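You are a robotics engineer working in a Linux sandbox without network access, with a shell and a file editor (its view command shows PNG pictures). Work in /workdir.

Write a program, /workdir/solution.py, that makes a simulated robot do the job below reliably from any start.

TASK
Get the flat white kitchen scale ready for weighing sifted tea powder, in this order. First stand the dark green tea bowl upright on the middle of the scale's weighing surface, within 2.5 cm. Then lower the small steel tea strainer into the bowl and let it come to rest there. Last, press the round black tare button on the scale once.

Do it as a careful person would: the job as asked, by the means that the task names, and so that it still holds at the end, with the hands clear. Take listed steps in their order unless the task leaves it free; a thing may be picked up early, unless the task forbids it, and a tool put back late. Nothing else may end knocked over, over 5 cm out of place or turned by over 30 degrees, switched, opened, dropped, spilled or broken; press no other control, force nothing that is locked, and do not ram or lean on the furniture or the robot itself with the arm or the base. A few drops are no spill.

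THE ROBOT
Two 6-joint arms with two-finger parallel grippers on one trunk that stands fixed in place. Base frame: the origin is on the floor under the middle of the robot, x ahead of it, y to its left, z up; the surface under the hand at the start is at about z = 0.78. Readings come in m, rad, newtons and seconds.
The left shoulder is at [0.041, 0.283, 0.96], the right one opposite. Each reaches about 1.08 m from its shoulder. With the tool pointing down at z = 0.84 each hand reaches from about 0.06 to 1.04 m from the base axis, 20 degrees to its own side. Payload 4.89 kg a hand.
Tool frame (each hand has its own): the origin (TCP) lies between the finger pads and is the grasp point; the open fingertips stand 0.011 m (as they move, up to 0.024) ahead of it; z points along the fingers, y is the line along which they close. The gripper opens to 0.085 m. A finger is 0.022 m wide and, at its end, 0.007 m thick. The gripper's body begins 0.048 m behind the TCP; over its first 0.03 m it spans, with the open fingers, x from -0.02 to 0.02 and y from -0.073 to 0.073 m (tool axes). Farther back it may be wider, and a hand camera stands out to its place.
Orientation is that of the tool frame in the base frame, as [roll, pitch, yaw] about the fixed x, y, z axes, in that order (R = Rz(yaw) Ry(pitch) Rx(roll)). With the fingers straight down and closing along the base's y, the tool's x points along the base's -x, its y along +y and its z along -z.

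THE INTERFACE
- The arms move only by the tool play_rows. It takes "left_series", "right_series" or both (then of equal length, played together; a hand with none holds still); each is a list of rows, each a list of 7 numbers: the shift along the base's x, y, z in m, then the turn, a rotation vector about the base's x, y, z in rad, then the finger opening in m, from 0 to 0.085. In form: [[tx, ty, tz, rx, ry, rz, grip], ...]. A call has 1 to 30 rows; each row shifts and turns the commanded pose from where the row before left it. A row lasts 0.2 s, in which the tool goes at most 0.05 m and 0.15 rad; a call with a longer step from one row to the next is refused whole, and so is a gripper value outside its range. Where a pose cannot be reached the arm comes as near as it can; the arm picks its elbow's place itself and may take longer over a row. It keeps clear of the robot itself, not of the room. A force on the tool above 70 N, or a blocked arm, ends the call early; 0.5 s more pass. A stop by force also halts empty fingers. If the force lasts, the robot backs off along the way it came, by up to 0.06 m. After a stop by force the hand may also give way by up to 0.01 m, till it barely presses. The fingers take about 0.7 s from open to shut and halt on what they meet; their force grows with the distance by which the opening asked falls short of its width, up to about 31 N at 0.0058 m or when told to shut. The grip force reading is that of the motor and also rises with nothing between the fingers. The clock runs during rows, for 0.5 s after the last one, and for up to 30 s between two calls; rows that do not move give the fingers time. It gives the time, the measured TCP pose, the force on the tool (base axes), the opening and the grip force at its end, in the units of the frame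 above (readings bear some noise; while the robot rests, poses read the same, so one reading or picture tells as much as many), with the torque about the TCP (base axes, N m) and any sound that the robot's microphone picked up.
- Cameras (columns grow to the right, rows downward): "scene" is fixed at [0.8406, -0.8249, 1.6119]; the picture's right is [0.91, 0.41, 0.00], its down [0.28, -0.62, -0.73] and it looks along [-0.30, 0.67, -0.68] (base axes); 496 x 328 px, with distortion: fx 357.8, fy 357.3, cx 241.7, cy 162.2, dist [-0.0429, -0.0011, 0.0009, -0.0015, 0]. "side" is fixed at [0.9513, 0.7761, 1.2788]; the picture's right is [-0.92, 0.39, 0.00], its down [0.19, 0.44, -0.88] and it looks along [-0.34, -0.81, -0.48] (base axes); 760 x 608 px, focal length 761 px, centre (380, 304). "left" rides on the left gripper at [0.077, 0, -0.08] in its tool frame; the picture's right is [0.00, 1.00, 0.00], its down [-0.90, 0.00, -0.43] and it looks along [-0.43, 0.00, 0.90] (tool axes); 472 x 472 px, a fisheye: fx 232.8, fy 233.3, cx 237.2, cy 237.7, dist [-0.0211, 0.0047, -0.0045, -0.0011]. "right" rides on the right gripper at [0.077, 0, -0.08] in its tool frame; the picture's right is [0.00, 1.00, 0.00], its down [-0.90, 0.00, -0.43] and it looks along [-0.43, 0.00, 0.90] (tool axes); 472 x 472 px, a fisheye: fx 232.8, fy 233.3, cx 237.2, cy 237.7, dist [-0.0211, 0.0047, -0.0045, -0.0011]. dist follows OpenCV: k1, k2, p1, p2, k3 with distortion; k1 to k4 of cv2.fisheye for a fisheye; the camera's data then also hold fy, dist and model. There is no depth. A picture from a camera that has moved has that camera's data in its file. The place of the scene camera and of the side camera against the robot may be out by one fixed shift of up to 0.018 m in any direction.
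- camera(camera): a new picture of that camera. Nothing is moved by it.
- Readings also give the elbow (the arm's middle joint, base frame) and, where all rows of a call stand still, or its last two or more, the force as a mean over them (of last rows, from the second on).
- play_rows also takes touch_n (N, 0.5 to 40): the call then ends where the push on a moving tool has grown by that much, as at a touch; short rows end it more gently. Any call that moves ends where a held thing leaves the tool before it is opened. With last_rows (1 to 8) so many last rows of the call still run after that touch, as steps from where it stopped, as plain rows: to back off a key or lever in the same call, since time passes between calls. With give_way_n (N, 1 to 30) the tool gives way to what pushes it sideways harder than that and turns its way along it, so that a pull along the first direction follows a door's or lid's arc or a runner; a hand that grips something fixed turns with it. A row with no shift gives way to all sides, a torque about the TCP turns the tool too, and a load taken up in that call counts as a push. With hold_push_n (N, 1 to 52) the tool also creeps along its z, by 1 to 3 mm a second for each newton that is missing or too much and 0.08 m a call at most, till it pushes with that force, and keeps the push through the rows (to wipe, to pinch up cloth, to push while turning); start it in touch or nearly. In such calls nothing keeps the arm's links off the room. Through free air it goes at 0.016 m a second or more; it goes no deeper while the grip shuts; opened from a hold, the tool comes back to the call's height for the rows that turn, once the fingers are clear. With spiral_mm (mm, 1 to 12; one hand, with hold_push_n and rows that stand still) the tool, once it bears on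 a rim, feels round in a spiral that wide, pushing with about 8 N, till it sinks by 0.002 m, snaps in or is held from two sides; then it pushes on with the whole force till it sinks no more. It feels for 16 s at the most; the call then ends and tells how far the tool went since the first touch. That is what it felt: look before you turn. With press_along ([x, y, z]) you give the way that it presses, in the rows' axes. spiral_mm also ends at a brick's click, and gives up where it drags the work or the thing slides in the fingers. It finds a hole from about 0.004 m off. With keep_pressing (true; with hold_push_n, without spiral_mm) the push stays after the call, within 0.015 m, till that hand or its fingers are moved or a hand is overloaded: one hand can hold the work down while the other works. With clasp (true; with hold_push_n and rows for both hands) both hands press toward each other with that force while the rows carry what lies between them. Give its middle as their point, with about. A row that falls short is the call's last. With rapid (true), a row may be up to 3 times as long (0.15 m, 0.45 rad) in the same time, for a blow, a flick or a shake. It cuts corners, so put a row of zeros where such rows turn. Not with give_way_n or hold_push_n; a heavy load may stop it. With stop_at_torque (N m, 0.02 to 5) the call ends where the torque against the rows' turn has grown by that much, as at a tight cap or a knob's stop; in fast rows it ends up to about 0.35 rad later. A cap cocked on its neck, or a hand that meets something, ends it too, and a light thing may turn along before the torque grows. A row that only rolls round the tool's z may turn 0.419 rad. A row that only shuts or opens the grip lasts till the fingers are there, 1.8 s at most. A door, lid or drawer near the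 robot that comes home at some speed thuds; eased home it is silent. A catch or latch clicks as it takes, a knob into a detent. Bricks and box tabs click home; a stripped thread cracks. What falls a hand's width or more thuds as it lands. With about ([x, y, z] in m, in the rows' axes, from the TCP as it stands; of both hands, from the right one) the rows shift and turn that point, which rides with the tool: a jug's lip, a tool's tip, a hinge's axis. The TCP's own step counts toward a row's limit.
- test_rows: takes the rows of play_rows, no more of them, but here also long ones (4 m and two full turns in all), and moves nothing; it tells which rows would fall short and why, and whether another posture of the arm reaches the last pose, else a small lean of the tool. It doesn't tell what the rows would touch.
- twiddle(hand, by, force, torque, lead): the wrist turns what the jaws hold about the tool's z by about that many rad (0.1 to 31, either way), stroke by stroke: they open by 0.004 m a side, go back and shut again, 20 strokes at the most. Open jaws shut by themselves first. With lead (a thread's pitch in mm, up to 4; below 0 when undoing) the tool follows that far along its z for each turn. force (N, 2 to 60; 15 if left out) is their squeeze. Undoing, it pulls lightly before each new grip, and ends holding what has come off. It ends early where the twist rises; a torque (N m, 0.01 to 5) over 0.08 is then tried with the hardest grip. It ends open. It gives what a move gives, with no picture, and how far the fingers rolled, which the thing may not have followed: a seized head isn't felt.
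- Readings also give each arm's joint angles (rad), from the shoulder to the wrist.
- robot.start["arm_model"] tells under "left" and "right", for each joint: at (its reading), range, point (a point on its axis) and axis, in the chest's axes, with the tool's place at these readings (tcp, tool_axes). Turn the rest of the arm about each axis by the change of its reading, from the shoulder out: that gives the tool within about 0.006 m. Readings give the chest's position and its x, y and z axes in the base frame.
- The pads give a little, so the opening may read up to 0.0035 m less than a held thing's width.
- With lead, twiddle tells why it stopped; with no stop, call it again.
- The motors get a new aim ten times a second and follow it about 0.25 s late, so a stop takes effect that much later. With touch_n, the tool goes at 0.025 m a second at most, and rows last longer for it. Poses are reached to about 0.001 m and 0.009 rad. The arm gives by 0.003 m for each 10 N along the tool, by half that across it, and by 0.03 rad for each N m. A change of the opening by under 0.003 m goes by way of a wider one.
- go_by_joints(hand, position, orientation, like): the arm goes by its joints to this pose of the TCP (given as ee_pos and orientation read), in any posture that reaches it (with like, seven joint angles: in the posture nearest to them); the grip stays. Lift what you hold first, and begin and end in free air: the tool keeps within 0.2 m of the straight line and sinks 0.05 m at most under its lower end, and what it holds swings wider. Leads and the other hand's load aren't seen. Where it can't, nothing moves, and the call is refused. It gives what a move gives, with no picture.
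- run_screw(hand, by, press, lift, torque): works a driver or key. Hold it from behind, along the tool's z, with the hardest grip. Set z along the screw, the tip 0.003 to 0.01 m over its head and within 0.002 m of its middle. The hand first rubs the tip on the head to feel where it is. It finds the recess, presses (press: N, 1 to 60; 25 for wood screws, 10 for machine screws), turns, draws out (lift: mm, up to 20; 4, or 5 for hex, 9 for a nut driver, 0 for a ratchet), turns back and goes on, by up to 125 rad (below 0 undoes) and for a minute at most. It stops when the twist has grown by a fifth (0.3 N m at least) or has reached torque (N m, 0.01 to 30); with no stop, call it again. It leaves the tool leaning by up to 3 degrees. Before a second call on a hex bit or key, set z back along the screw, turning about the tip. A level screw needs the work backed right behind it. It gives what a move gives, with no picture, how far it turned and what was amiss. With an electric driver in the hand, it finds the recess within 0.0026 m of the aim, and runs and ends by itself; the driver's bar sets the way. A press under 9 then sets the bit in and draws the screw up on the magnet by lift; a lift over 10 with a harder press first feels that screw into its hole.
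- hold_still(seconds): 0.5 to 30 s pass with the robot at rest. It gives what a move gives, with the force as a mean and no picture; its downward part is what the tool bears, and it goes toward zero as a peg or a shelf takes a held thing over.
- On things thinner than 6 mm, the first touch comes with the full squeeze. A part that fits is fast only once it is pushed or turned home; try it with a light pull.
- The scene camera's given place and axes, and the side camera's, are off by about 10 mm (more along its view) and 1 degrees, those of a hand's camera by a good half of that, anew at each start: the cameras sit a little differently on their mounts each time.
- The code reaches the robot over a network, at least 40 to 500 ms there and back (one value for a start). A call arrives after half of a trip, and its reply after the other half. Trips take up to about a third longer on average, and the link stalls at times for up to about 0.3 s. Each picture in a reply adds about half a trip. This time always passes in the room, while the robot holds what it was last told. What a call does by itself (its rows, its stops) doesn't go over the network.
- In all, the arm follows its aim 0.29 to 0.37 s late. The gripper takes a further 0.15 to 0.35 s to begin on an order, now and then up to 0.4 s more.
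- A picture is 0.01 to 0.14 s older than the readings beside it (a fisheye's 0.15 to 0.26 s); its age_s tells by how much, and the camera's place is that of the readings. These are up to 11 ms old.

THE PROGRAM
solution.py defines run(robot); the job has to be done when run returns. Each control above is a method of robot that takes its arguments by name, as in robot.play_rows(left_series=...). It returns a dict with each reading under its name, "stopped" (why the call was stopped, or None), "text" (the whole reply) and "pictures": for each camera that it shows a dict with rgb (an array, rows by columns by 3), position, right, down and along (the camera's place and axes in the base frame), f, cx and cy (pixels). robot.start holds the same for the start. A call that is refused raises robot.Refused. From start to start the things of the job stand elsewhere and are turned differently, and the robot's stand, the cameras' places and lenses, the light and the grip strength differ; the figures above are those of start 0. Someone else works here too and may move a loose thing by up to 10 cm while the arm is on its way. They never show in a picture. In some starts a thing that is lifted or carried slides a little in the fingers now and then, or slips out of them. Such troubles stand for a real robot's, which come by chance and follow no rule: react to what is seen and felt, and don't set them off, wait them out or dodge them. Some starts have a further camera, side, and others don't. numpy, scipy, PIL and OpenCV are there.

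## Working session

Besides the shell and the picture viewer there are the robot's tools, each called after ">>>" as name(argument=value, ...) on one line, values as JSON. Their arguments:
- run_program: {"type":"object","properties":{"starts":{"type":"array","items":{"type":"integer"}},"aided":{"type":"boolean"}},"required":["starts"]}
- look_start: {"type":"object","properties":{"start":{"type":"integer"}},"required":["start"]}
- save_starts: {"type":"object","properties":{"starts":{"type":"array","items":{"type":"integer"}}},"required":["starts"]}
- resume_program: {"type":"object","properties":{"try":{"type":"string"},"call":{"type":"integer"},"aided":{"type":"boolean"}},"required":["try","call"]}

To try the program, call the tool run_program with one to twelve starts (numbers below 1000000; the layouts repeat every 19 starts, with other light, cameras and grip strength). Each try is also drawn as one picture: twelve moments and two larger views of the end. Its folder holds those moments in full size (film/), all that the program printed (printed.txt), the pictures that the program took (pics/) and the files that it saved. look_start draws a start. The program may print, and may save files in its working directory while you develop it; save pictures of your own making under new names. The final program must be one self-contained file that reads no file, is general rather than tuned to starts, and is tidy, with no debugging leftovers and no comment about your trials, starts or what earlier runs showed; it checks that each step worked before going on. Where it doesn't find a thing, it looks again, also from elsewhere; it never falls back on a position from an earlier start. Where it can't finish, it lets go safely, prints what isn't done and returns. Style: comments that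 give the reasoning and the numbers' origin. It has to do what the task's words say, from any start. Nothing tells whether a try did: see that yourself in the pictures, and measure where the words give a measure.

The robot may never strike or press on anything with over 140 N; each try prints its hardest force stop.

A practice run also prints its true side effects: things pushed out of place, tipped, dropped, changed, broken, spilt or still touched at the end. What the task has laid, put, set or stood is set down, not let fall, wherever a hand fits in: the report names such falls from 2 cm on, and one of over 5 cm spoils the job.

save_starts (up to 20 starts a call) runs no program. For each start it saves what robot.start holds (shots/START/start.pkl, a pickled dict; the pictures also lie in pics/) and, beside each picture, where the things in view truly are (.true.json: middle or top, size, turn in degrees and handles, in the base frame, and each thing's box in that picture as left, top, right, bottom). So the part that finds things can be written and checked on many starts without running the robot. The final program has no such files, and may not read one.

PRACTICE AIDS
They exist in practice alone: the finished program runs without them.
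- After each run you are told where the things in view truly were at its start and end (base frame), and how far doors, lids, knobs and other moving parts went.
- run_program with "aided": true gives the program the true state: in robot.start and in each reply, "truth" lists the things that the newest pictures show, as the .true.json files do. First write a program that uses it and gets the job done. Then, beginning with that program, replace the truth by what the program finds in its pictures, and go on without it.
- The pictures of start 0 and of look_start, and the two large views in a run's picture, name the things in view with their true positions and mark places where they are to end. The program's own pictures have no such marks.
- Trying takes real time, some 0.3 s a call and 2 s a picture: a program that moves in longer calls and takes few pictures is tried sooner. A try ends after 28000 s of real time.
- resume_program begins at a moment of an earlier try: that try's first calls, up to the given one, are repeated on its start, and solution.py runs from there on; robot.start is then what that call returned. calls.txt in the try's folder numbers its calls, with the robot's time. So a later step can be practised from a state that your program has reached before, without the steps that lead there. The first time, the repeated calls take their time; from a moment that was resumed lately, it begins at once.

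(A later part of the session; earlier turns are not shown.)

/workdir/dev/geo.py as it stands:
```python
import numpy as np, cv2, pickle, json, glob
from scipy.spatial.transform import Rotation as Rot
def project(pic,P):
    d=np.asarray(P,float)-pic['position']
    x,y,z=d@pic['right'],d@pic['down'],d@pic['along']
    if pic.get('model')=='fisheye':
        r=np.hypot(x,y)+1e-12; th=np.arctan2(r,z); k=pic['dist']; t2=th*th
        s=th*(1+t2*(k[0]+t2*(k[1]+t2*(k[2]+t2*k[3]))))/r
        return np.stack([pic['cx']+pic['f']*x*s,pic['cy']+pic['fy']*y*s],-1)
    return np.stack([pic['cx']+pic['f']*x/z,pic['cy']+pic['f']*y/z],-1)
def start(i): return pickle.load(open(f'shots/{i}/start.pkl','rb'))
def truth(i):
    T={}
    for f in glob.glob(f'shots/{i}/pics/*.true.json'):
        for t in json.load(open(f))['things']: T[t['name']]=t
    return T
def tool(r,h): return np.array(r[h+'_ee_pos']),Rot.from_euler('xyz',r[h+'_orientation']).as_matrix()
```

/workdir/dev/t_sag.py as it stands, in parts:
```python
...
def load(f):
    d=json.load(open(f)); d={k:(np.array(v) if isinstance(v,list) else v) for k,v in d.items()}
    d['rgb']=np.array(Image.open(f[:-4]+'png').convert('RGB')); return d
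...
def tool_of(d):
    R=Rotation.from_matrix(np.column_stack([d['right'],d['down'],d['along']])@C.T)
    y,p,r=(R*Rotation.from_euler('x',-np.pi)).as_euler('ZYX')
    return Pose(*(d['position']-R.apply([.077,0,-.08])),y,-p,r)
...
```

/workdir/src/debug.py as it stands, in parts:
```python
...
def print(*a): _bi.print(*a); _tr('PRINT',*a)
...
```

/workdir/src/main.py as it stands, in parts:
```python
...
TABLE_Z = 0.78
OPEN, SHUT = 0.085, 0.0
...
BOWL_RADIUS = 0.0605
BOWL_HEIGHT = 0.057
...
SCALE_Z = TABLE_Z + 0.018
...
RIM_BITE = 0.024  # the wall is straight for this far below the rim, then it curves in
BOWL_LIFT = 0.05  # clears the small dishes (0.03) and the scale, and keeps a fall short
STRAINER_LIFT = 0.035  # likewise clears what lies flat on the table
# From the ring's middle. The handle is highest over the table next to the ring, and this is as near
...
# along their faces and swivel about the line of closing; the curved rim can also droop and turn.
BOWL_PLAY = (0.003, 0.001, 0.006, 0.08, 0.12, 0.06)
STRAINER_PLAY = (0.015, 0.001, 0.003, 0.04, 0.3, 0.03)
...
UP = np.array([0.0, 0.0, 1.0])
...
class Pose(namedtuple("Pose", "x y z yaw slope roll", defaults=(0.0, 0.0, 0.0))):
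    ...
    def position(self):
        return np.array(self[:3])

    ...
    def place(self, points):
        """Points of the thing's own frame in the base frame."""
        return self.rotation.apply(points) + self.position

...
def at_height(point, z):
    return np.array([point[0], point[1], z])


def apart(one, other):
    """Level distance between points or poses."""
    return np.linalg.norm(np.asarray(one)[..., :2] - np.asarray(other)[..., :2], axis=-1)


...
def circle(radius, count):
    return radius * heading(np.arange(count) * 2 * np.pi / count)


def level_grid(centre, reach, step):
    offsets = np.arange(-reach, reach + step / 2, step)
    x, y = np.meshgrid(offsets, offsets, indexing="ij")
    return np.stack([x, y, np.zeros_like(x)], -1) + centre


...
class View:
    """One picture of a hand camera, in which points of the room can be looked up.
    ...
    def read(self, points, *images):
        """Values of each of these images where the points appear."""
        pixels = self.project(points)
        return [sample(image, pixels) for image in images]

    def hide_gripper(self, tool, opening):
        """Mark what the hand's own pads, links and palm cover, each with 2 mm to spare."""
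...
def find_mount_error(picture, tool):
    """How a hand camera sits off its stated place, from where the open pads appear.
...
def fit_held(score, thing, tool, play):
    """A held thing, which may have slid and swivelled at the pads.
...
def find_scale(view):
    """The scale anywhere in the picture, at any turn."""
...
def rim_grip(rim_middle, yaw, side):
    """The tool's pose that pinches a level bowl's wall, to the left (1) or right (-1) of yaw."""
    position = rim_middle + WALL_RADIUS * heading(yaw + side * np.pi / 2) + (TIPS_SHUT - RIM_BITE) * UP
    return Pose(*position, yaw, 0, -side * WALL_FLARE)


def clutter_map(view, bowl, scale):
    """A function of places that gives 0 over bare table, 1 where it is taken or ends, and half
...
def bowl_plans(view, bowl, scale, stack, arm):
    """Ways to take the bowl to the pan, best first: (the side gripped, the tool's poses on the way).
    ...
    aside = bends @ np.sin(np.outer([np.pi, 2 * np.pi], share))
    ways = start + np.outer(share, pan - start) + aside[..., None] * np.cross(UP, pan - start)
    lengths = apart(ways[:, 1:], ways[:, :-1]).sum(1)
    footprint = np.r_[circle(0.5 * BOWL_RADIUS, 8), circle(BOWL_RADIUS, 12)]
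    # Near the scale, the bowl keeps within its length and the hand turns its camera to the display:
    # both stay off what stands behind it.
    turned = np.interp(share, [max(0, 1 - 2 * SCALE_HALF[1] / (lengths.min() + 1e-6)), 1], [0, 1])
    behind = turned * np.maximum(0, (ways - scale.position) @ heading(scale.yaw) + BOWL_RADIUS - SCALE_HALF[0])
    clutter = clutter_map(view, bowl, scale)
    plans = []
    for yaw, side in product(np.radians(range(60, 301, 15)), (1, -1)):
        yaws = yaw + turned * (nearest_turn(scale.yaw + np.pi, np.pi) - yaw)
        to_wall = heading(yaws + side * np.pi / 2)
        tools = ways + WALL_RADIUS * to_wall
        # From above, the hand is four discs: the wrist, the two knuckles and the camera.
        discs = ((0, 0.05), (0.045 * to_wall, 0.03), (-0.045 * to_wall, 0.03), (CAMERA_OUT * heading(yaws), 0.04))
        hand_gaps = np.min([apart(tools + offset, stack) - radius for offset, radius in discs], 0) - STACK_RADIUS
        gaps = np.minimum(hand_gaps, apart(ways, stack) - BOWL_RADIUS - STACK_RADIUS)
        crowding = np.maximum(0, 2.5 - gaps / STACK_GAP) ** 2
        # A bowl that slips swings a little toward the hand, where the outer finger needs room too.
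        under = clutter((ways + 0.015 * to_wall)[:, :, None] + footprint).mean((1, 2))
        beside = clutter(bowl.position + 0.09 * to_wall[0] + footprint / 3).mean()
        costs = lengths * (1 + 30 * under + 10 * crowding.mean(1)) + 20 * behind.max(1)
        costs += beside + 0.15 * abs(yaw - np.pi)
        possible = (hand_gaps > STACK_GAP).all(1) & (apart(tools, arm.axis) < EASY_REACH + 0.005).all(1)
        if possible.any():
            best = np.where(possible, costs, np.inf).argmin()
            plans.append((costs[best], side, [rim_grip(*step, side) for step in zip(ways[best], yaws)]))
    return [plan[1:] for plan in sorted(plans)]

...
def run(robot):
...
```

```bash
cd /workdir && cat > dev/t_way2.py <<'EOF'
from t_sag import *
import pickle, types
S=pickle.load(open('dev/ways.pkl','rb'))
st=pickle.load(open(sorted(glob.glob('shots/*/start.pkl'))[0],'rb'))
arm=types.SimpleNamespace(axis=at_height(st['arm_model']['left']['point'][0],TABLE_Z))
def job(s):
    v=View(s['pic'],s['err']); v.hide_gripper(tool_of(s['pic']),OPEN); sc=Pose(*s['scale']); b=Pose(*s['bowl'])
    side,way=bowl_plans(v,b,sc,s['stack'] if s['stack'] is not None else np.zeros(3),arm)[0]
    mid=np.array([t.position-rim_grip(np.zeros(3),t.yaw,side).position for t in way])
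    mid=np.array([np.interp(np.linspace(0,24,241),range(25),c) for c in mid.T]).T
    r=[]
    for off in ((.144,.216),(-.034,.23),(-.063,.183)):
        d=apart(mid,sc.position[:2]+off); r+=[1000*d.min(),1000*((mid[d<.09,2].min() if (d<.09).any() else np.nan)-TABLE_Z-BOWL_HEIGHT)]
    r+=[100*np.mean(mid[:,2]>TABLE_Z+BOWL_HEIGHT+BOWL_LIFT+.005),1000*(mid[apart(mid,mid[-1])<.05,2].max()-SCALE_Z-BOWL_HEIGHT)]
    held=[]
    if len(sys.argv)>1:
        for f in sorted(glob.glob(s['run']+'/pics/*_left.json')):
            d=load(f); t=tool_of(d)
            if abs(t.z-.887)<.006:
                w=View(d,s['err']); w.hide_gripper(t,.005); g=Pose(*(t.position-rim_grip(np.zeros(3),t.yaw,-np.sign(t.roll)).position))
                F=[fit_held(partial(bowl_score,w),g,t,k*np.array(BOWL_PLAY)) for k in (1,2.5)]
                held.append([int(s['run'][-3:]),int(f[-13:-10]),F[0].score,1000*(g.z-F[0].pose.z),F[1].score,1000*(g.z-F[1].pose.z)])
    return r,held
R=Pool().map(job,S); A=np.array([r for r,_ in R]); np.set_printoptions(suppress=True,precision=2,linewidth=150)
print('dish dist/height, cupB, cupA, % raised, height near pan'); print(np.nanpercentile(A,[0,10,50,90,100],axis=0).round())
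H=np.array(sum((h for _,h in R),[]))
if len(H): print(len(H)); print(np.percentile(H[:,2:],[0,5,50,95,100],axis=0)); print(H[(H[:,2]<.6)|(H[:,3]>9)])
EOF
python3 -W ignore dev/t_way2.py held
```

```text
dish dist/height, cupB, cupA, % raised, height near pan
[[ 22.  50.  73.  50.  77.  50.   0.  32.]
 [ 48.  50.  81.  50.  83.  50.   0.  32.]
 [ 65.  50.  96.  50. 103.  50.   0.  32.]
 [ 70.  50. 107.  50. 120.  50.   0.  32.]
 [ 80.  50. 133.  50. 143.  50.   0.  32.]]
101
[[ 0.23 -1.4   0.67 -1.37]
 [ 0.65 -0.35  0.71 -0.18]
 [ 0.74  2.49  0.77  5.79]
 [ 0.8  13.95  0.86 29.49]
 [ 0.81 23.01  0.9  43.39]]
[[205.    16.     0.8   13.84   0.87  19.88]
 [208.    17.     0.78  21.71   0.9   27.85]
 [211.    20.     0.67  13.95   0.74  18.57]
 [216.    20.     0.72   9.85   0.77  13.58]
 [217.    18.     0.78  20.28   0.88  22.76]
 [218.    20.     0.75   9.37   0.81  11.64]
 [221.    26.     0.77  23.01   0.89  29.49]
 [222.    20.     0.77  10.12   0.81  13.12]
 [310.    17.     0.33  15.38   0.78  37.22]
 [310.    20.     0.34  10.43   0.74  30.79]
 [311.    20.     0.75  10.58   0.8   12.7 ]
 [410.    20.     0.76  13.89   0.83  17.97]
 [501.    21.     0.74   9.36   0.79  10.26]
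 [502.    20.     0.81   9.34   0.86  11.34]
 [503.    17.     0.47  11.69   0.86  33.59]
 [503.    20.     0.68  22.64   0.84  31.61]
 [511.    19.     0.23   2.03   0.75  43.39]]
```

```bash
cd /workdir && cat dev/mki.py
```

```text
import sys; sys.path.insert(0,'dev')
from geo import truth
I={tuple(truth(int(a.split(':')[0])%19)['tea bowl']['centre'][:2]):tuple(float(x) if x else None for x in a.split(':')[1:]) for a in sys.argv[1:]}
open('solution.py','w').write(open('src/main.py').read()+open('src/debug.py').read()+f'\n_INJ={I}\n'+open('src/inject.py').read())
```

```bash
cd /workdir && cat src/inject.py && cat > dev/t_dish.py <<'EOF'
from t_way import *
def job(run):
    fs=sorted(glob.glob(run+'/pics/*_left.json')); P=[load(f) for f in fs]; T=[tool_of(p) for p in P]
    err=max((find_mount_error(P[i],T[i]) for i in range(2)),key=lambda x:x[0])[1]
    def vw(i,o=OPEN): v=View(P[i],err); v.hide_gripper(T[i],o); return v
    high=[i for i in range(1,len(P)) if T[i].z>1.05]
    sc=max(find_scale(vw(i)) for i in high[1:]).pose; v=vw(len(P)-1); out=[]
    for off,r in (((.144,.216),.037),((.231,.218),.037)):
        g=np.r_[sc.position[:2]+off,.81]; G=level_grid(g,.06 if off[0]<.2 else .03,.001).reshape(-1,3)
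        G=G[apart(G,sc.position[:2]+((.231,.218) if off[0]<.2 else (0,0)))>.05]
        a,=v.read(G[:,None]+circle(r-.005,32),v.redness); b,=v.read(G[:,None]+circle(r+.005,32),v.redness)
        out.append(1000*(G[np.tanh((b-a)/.15).mean(1).argmax()]-g)[:2])
    held=[]
    for i,t in enumerate(T):
        if .881<t.z<.925 and i>4 and (T[i-1].z<.87 or held and apart(t,sc)<.1):
            w=vw(i,.005); g=Pose(*(t.position-rim_grip(np.zeros(3),t.yaw,-np.sign(t.roll)).position))
            F=[fit_held(partial(bowl_score,w),g,t,k*np.array((0.003, 0.001, 0.006, 0.08, 0.12, 0.06))) for k in (1,2.5)]
            held.append((round(1000*(g.z-F[1].pose.z)),round(1000*apart(*(f.pose.place(-BOWL_HEIGHT/2*UP) for f in F)))))
    return run[-3:],np.round(np.concatenate(out)),held
if __name__=='__main__':
    R=Pool().map(job,sorted(sum((glob.glob(f'runs/{k}_start*') for k in sys.argv[1:]),[])))
    D=np.array([r[1] for r in R]); m=np.median(D,0); print(len(R),'median',m)
    for r in R:
        if np.abs(r[1]-m).max()>7 or max([h[0] for h in r[2]],default=0)>15: print(r[0],'dishes',r[1]-m,'drop,diff',r[2])
    print('xy diff narrow/wide when not slid',np.percentile([h[1] for r in R for h in r[2] if h[0]<15],[50,90,100]))
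EOF
python3 -W ignore dev/t_dish.py 018 019 020 021 022
```

```text
# ======== development: dropped things at chosen places (by the bowl's true start x,y) ========
_play=Arm.play; _job=[None]; _inj={}
_init=Job.__init__
def _i(s,robot):
    _init(s,robot); _job[0]=s
    c=_T['tea bowl']['centre']; k=min(_INJ,key=lambda k:np.hypot(k[0]-c[0],k[1]-c[1])); _inj.update(zip(('left','right'),_INJ[k])); print('inject',_inj)
Job.__init__=_i
def _p(s,poses,**o):
    j=_job[0]; D=_inj.get(s.side)
    if D is not None and s.holding and s.opening<.025:
        if s.side=='left':
            side=1 if np.dot(j.bowl.position-_g[0].position,heading(_g[0].yaw+np.pi/2))>0 else -1
            d=[apart(p.position-rim_grip(np.zeros(3),p.yaw,-side).position,j.scale.place(PAN)) for p in poses]
        else: d=[apart(j.strainer.carried(j.held_at,p),j.bowl) for p in poses]
        hit=np.flatnonzero(np.array(d)<D)
        if len(hit):
            i=max(1,hit[0]); _inj[s.side]=None
            ps=(poses+[poses[-1]]*3)[:i+3]; ser=s.series(ps+[ps[-1]]*4); rows=ser[s.side+'_series']
            for r in rows[max(0,i-2):i+2]: r[6]=s.opening+.012
            rep=s.note(s.robot.play_rows(**ser),ps[-1].yaw); s.set_grip(SHUT); return rep
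    if not s.holding or s.opening>.025: _g[0]=s.pose
    return _play(s,poses,**o)
_g=[None]
Arm.play=_p
52 median [ -7.  -9.  -7. -10.]
205 dishes [ 1.  3. -1.  5.] drop,diff [(20, 3), (18, 2)]
208 dishes [0. 0. 0. 0.] drop,diff [(28, 4), (26, 3)]
211 dishes [ 0.  1. -1.  1.] drop,diff [(8, 0), (19, 3)]
217 dishes [0. 0. 0. 0.] drop,diff [(23, 2), (26, 2)]
221 dishes [-1.  1. -1.  2.] drop,diff [(29, 4), (27, 5)]
310 dishes [ 0. -1. -1. -1.] drop,diff [(37, 6), (31, 3)]
410 dishes [-1. -1. -2. -2.] drop,diff [(0, 1), (18, 3)]
503 dishes [-1.  1. -2.  2.] drop,diff [(34, 1), (32, 3)]
511 dishes [ 15. -49.   0.   0.] drop,diff [(6, 1), (43, 5)]
xy diff narrow/wide when not slid [1. 3. 7.]
```

```bash
cd /workdir && python3 - <<'EOF'
p='src/main.py'
s=open(p).read()
def rep(a,b):
    global s
    assert s.count(a)==1,(s.count(a),a)
    s=s.replace(a,b)
rep('''BOWL_LIFT = 0.05  # clears the small dishes (0.03) and the scale, and keeps a fall short
''','''BOWL_LIFT = 0.05  # clears the scale, and keeps a fall short
BOWL_HOP = 0.03  # more over the small dishes (0.03): slid to the fingertips, the bowl hangs 0.045 lower
''')
rep('BOWL_PLAY = (0.003, 0.001, 0.006, 0.08, 0.12, 0.06)','BOWL_PLAY = (0.004, 0.002, 0.015, 0.1, 0.15, 0.15)')
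rep('''        under = clutter((ways + 0.015 * to_wall)[:, :, None] + footprint).mean((1, 2))
''','''        under = clutter((ways + 0.015 * to_wall)[:, :, None] + footprint).mean((1, 2))
''')
rep('''    clutter = clutter_map(view, bowl, scale)
''','''    clutter = clutter_map(view, bowl, scale)
    # It hops over what it does not get round, on ramps of three steps, but starts and ends low.
    crossing = (clutter(ways[:, :, None] + footprint) > 0.75).any(2).astype(float)
    hops = BOWL_HOP * ndimage.uniform_filter1d(ndimage.maximum_filter1d(crossing, 3), 3)
    ways[..., 2] += np.min([hops, apart(ways, start), apart(ways, pan) - BOWL_RADIUS], 0).clip(0)
''')
open(p,'w').write(s)
EOF
awk 'length>120' src/main.py | wc -l; python3 -W ignore dev/t_way2.py
sed -i 's/F=\[fit_held(partial(bowl_score,w),g,t,k\*np.array((0.003, 0.001, 0.006, 0.08, 0.12, 0.06))) for k in (1,2.5)\]/F=[fit_held(partial(bowl_score,w),g,t,p) for p in ((0.003, 0.001, 0.006, 0.08, 0.12, 0.06),BOWL_PLAY)]/; s/for f in F)))))/for f in F))),round(F[1].score,2)))/' dev/t_dish.py && python3 -W ignore dev/t_dish.py 018 019 020 021 022
```

```text
0
dish dist/height, cupB, cupA, % raised, height near pan
[[ 22.  57.  73.  50.  77.  50.  45.  32.]
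 [ 48.  67.  81.  50.  83.  50.  46.  32.]
 [ 65.  80.  96.  73. 103.  59.  62.  32.]
 [ 70.  80. 107.  80. 120.  67.  70.  32.]
 [ 80.  80. 133.  80. 143.  67.  74.  32.]]
52 median [ -7.  -9.  -7. -10.]
205 dishes [ 1.  3. -1.  5.] drop,diff [(20, 3, 0.86), (18, 2, 0.79)]
208 dishes [0. 0. 0. 0.] drop,diff [(28, 4, 0.89), (24, 1, 0.8)]
211 dishes [ 0.  1. -1.  1.] drop,diff [(7, 0, 0.75), (19, 3, 0.74)]
217 dishes [0. 0. 0. 0.] drop,diff [(23, 3, 0.87), (26, 2, 0.84)]
221 dishes [-1.  1. -1.  2.] drop,diff [(28, 3, 0.89), (25, 3, 0.79)]
222 dishes [0. 1. 0. 1.] drop,diff [(1, 2, 0.78), (16, 3, 0.8)]
310 dishes [ 0. -1. -1. -1.] drop,diff [(37, 6, 0.77), (40, 3, 0.76)]
410 dishes [-1. -1. -2. -2.] drop,diff [(0, 2, 0.76), (18, 3, 0.83)]
503 dishes [-1.  1. -2.  2.] drop,diff [(33, 2, 0.86), (31, 3, 0.83)]
511 dishes [ 15. -49.   0.   0.] drop,diff [(4, 1, 0.74), (43, 4, 0.74)]
xy diff narrow/wide when not slid [1. 3. 5.]
```

```bash
cd /workdir && cp src/main.py src/main_023.py && python3 dev/mki.py 17:0.31: 6:0.25: 15:0.19: 10:0.14: && python3 -m py_compile solution.py && echo built
```

```text
built
```

>>> run_program(starts=[17,6,15,10], aided=true)

```text
start 17: the program ran to its end; ended at 135 s after 83 calls; force stops 0; side effects: dish was pushed out of place; picture: runs/023_start17/film.png
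truly, at the start (base frame, m): tea bowl middle [0.901, 0.372, 0.81], turned 178.0 degrees; kitchen scale pan top [0.698, -0.03, 0.798], turned -90.0 degrees; tea strainer middle [0.319, -0.361, 0.804], turned 169.0 degrees; kitchen scale tare button middle [0.594, -0.085, 0.799], slid to -0.0 (shut 0.0, open 0.002); plastic cup middle [0.632, 0.279, 0.926], turned -90.0 degrees; plastic cup middle [0.632, 0.279, 0.921], turned -90.0 degrees; plastic cup middle [0.632, 0.279, 0.916], turned -90.0 degrees; plastic cup middle [0.632, 0.279, 0.911], turned -90.0 degrees; plastic cup middle [0.632, 0.279, 0.906], turned -90.0 degrees; plastic cup middle [0.632, 0.279, 0.901], turned -90.0 degrees; plastic cup middle [0.632, 0.279, 0.896], turned -90.0 degrees; plastic cup middle [0.632, 0.279, 0.891], turned -90.0 degrees; plastic cup middle [0.632, 0.279, 0.886], turned -90.0 degrees; plastic cup middle [0.632, 0.279, 0.881], turned -90.0 degrees; plastic cup middle [0.632, 0.279, 0.876], turned -90.0 degrees; plastic cup middle [0.632, 0.279, 0.872], turned -90.0 degrees
truly, at the end (base frame, m): tea bowl middle [0.697, -0.033, 0.828], turned 51.0 degrees; kitchen scale pan top [0.698, -0.03, 0.798], turned -90.0 degrees; tea strainer middle [0.697, -0.076, 0.855], turned 90.0 degrees; kitchen scale tare button middle [0.594, -0.085, 0.799], slid to -0.0 (shut 0.0, open 0.002); plastic cup middle [0.632, 0.279, 0.926], turned -90.0 degrees; plastic cup middle [0.632, 0.279, 0.921], turned -90.0 degrees; plastic cup middle [0.632, 0.279, 0.916], turned -90.0 degrees; plastic cup middle [0.632, 0.279, 0.911], turned -90.0 degrees; plastic cup middle [0.632, 0.279, 0.906], turned -90.0 degrees; plastic cup middle [0.632, 0.279, 0.901], turned -90.0 degrees; plastic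 cup middle [0.632, 0.279, 0.896], turned -90.0 degrees; plastic cup middle [0.632, 0.279, 0.891], turned -90.0 degrees; plastic cup middle [0.632, 0.279, 0.886], turned -90.0 degrees; plastic cup middle [0.632, 0.279, 0.881], turned -90.0 degrees; plastic cup middle [0.632, 0.279, 0.876], turned -90.0 degrees; plastic cup middle [0.632, 0.279, 0.872], turned -90.0 degrees
truly, parts that move: kitchen scale tare button slides from 0 (shut) to 2 (open) mm: -0 at the start, -0 to -0 on the way, -0 at the end
inject {'left': 0.31, 'right': None}
Trying the bowl again: it slipped out of the fingers.
Done: the bowl stands 3 mm from the middle of the scale, the strainer rests in it, and tare is pressed.

start 6: the program ran to its end; ended at 122 s after 78 calls; force stops 0; side effects: dish was pushed out of place; picture: runs/023_start6/film.png
truly, at the start (base frame, m): tea bowl middle [0.839, 0.378, 0.81], turned -47.0 degrees; kitchen scale pan top [0.698, -0.03, 0.798], turned -90.0 degrees; tea strainer middle [0.384, -0.201, 0.804], turned -167.0 degrees; kitchen scale tare button middle [0.594, -0.085, 0.799], slid to -0.0 (shut 0.0, open 0.002); plastic cup middle [0.632, 0.279, 0.926], turned -90.0 degrees; plastic cup middle [0.632, 0.279, 0.921], turned -90.0 degrees; plastic cup middle [0.632, 0.279, 0.916], turned -90.0 degrees; plastic cup middle [0.632, 0.279, 0.911], turned -90.0 degrees; plastic cup middle [0.632, 0.279, 0.906], turned -90.0 degrees; plastic cup middle [0.632, 0.279, 0.901], turned -90.0 degrees; plastic cup middle [0.632, 0.279, 0.896], turned -90.0 degrees; plastic cup middle [0.632, 0.279, 0.891], turned -90.0 degrees; plastic cup middle [0.632, 0.279, 0.886], turned -90.0 degrees; plastic cup middle [0.632, 0.279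, 0.881], turned -90.0 degrees; plastic cup middle [0.632, 0.279, 0.876], turned -90.0 degrees; plastic cup middle [0.632, 0.279, 0.872], turned -90.0 degrees
truly, at the end (base frame, m): tea bowl middle [0.701, -0.028, 0.828], turned -47.0 degrees; kitchen scale pan top [0.698, -0.03, 0.798], turned -90.0 degrees; tea strainer middle [0.705, -0.076, 0.856], turned 91.0 degrees; kitchen scale tare button middle [0.594, -0.085, 0.799], slid to -0.0 (shut 0.0, open 0.002); plastic cup middle [0.632, 0.279, 0.926], turned -90.0 degrees; plastic cup middle [0.632, 0.279, 0.921], turned -90.0 degrees; plastic cup middle [0.632, 0.279, 0.916], turned -90.0 degrees; plastic cup middle [0.632, 0.279, 0.911], turned -90.0 degrees; plastic cup middle [0.632, 0.279, 0.906], turned -90.0 degrees; plastic cup middle [0.632, 0.279, 0.901], turned -90.0 degrees; plastic cup middle [0.632, 0.279, 0.896], turned -90.0 degrees; plastic cup middle [0.632, 0.279, 0.891], turned -90.0 degrees; plastic cup middle [0.632, 0.279, 0.886], turned -90.0 degrees; plastic cup middle [0.632, 0.279, 0.881], turned -90.0 degrees; plastic cup middle [0.632, 0.279, 0.876], turned -90.0 degrees; plastic cup middle [0.632, 0.279, 0.872], turned -90.0 degrees
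truly, parts that move: kitchen scale tare button slides from 0 (shut) to 2 (open) mm: -0 at the start, -0 to -0 on the way, -0 at the end
inject {'left': 0.25, 'right': None}
Trying the bowl again: it slipped out of the fingers.
Done: the bowl stands 4 mm from the middle of the scale, the strainer rests in it, and tare is pressed.

start 15: the program ran to its end; ended at 152 s after 81 calls; force stops 0; side effects: none; picture: runs/023_start15/film.png
truly, at the start (base frame, m): tea bowl middle [0.911, 0.324, 0.81], turned -96.0 degrees; kitchen scale pan top [0.748, -0.03, 0.798], turned -90.0 degrees; tea strainer middle [0.372, -0.418, 0.804], turned -145.0 degrees; kitchen scale tare button middle [0.644, -0.085, 0.799], slid to -0.0 (shut 0.0, open 0.002); plastic cup middle [0.682, 0.279, 0.926], turned -90.0 degrees; plastic cup middle [0.682, 0.279, 0.921], turned -90.0 degrees; plastic cup middle [0.682, 0.279, 0.916], turned -90.0 degrees; plastic cup middle [0.682, 0.279, 0.911], turned -90.0 degrees; plastic cup middle [0.682, 0.279, 0.906], turned -90.0 degrees; plastic cup middle [0.682, 0.279, 0.901], turned -90.0 degrees; plastic cup middle [0.682, 0.279, 0.896], turned -90.0 degrees; plastic cup middle [0.682, 0.279, 0.891], turned -90.0 degrees; plastic cup middle [0.682, 0.279, 0.886], turned -90.0 degrees; plastic cup middle [0.682, 0.279, 0.881], turned -90.0 degrees; plastic cup middle [0.682, 0.279, 0.876], turned -90.0 degrees; plastic cup middle [0.682, 0.279, 0.872], turned -90.0 degrees
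truly, at the end (base frame, m): tea bowl middle [0.753, -0.032, 0.828], turned -122.0 degrees; kitchen scale pan top [0.748, -0.03, 0.798], turned -90.0 degrees; tea strainer middle [0.752, -0.078, 0.856], turned 91.0 degrees; kitchen scale tare button middle [0.644, -0.085, 0.799], slid to -0.0 (shut 0.0, open 0.002); plastic cup middle [0.682, 0.279, 0.926], turned -90.0 degrees; plastic cup middle [0.682, 0.279, 0.921], turned -90.0 degrees; plastic cup middle [0.682, 0.279, 0.916], turned -90.0 degrees; plastic cup middle [0.682, 0.279, 0.911], turned -90.0 degrees; plastic cup middle [0.682, 0.279, 0.906], turned -90.0 degrees; plastic cup middle [0.682, 0.279, 0.901], turned -90.0 degrees; plastic cup middle [0.682, 0.279, 0.896], turned -90.0 degrees; plastic cup middle [0.682, 0.279, 0.891], turned -90.0 degrees; plastic cup middle [0.682, 0.279, 0.886], turned -90.0 degrees; plastic cup middle [0.682, 0.279, 0.881], turned -90.0 degrees; plastic cup middle [0.682, 0.279, 0.876], turned -90.0 degrees; plastic cup middle [0.682, 0.279, 0.872], turned -90.0 degrees
truly, parts that move: kitchen scale tare button slides from 0 (shut) to 2 (open) mm: -0 at the start, -0 to -0 on the way, -0 at the end
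inject {'left': 0.19, 'right': None}
Trying the bowl again: it slipped out of the fingers.
Done: the bowl stands 4 mm from the middle of the scale, the strainer rests in it, and tare is pressed.

start 10: the program ran to its end; ended at 125 s after 83 calls; force stops 0; side effects: none; picture: runs/023_start10/film.png
truly, at the start (base frame, m): tea bowl middle [0.888, 0.442, 0.81], turned 1.0 degrees; kitchen scale pan top [0.698, 0.02, 0.798], turned -90.0 degrees; tea strainer middle [0.317, -0.124, 0.804], turned 170.0 degrees; kitchen scale tare button middle [0.594, -0.035, 0.799], slid to -0.0 (shut 0.0, open 0.002); plastic cup middle [0.632, 0.329, 0.926], turned -90.0 degrees; plastic cup middle [0.632, 0.329, 0.921], turned -90.0 degrees; plastic cup middle [0.632, 0.329, 0.916], turned -90.0 degrees; plastic cup middle [0.632, 0.329, 0.911], turned -90.0 degrees; plastic cup middle [0.632, 0.329, 0.906], turned -90.0 degrees; plastic cup middle [0.632, 0.329, 0.901], turned -90.0 degrees; plastic cup middle [0.632, 0.329, 0.896], turned -90.0 degrees; plastic cup middle [0.632, 0.329, 0.891], turned -90.0 degrees; plastic cup middle [0.632, 0.329, 0.886], turned -90.0 degrees; plastic cup middle [0.632, 0.329, 0.881], turned -90.0 degrees; plastic cup middle [0.632, 0.329, 0.876], turned -90.0 degrees; plastic cup middle [0.632, 0.329, 0.872], turned -90.0 degrees
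truly, at the end (base frame, m): tea bowl middle [0.699, 0.018, 0.828], turned 1.0 degrees; kitchen scale pan top [0.698, 0.02, 0.798], turned -90.0 degrees; tea strainer middle [0.699, -0.032, 0.857], turned 88.0 degrees; kitchen scale tare button middle [0.594, -0.035, 0.799], slid to -0.0 (shut 0.0, open 0.002); plastic cup middle [0.632, 0.329, 0.926], turned -90.0 degrees; plastic cup middle [0.632, 0.329, 0.921], turned -90.0 degrees; plastic cup middle [0.632, 0.329, 0.916], turned -90.0 degrees; plastic cup middle [0.632, 0.329, 0.911], turned -90.0 degrees; plastic cup middle [0.632, 0.329, 0.906], turned -90.0 degrees; plastic cup middle [0.632, 0.329, 0.901], turned -90.0 degrees; plastic cup middle [0.632, 0.329, 0.896], turned -90.0 degrees; plastic cup middle [0.632, 0.329, 0.891], turned -90.0 degrees; plastic cup middle [0.632, 0.329, 0.886], turned -90.0 degrees; plastic cup middle [0.632, 0.329, 0.881], turned -90.0 degrees; plastic cup middle [0.632, 0.329, 0.876], turned -90.0 degrees; plastic cup middle [0.632, 0.329, 0.872], turned -90.0 degrees
truly, parts that move: kitchen scale tare button slides from 0 (shut) to 2 (open) mm: -0 at the start, -0 to -0 on the way, -0 at the end
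inject {'left': 0.14, 'right': None}
Trying the bowl again: it slipped out of the fingers.
Done: the bowl stands 3 mm from the middle of the scale, the strainer rests in it, and tare is pressed.
```

```bash
cd /workdir && cp src/main.py solution.py && echo "solution.py is the clean program again"
```

```text
solution.py is the clean program again
```

```bash
cd /workdir && cmp src/main.py solution.py && echo same && wc -l solution.py && ls
```

```text
same
1257 solution.py
__pycache__
dev
pics
runs
shots
solution.py
src
start0
```

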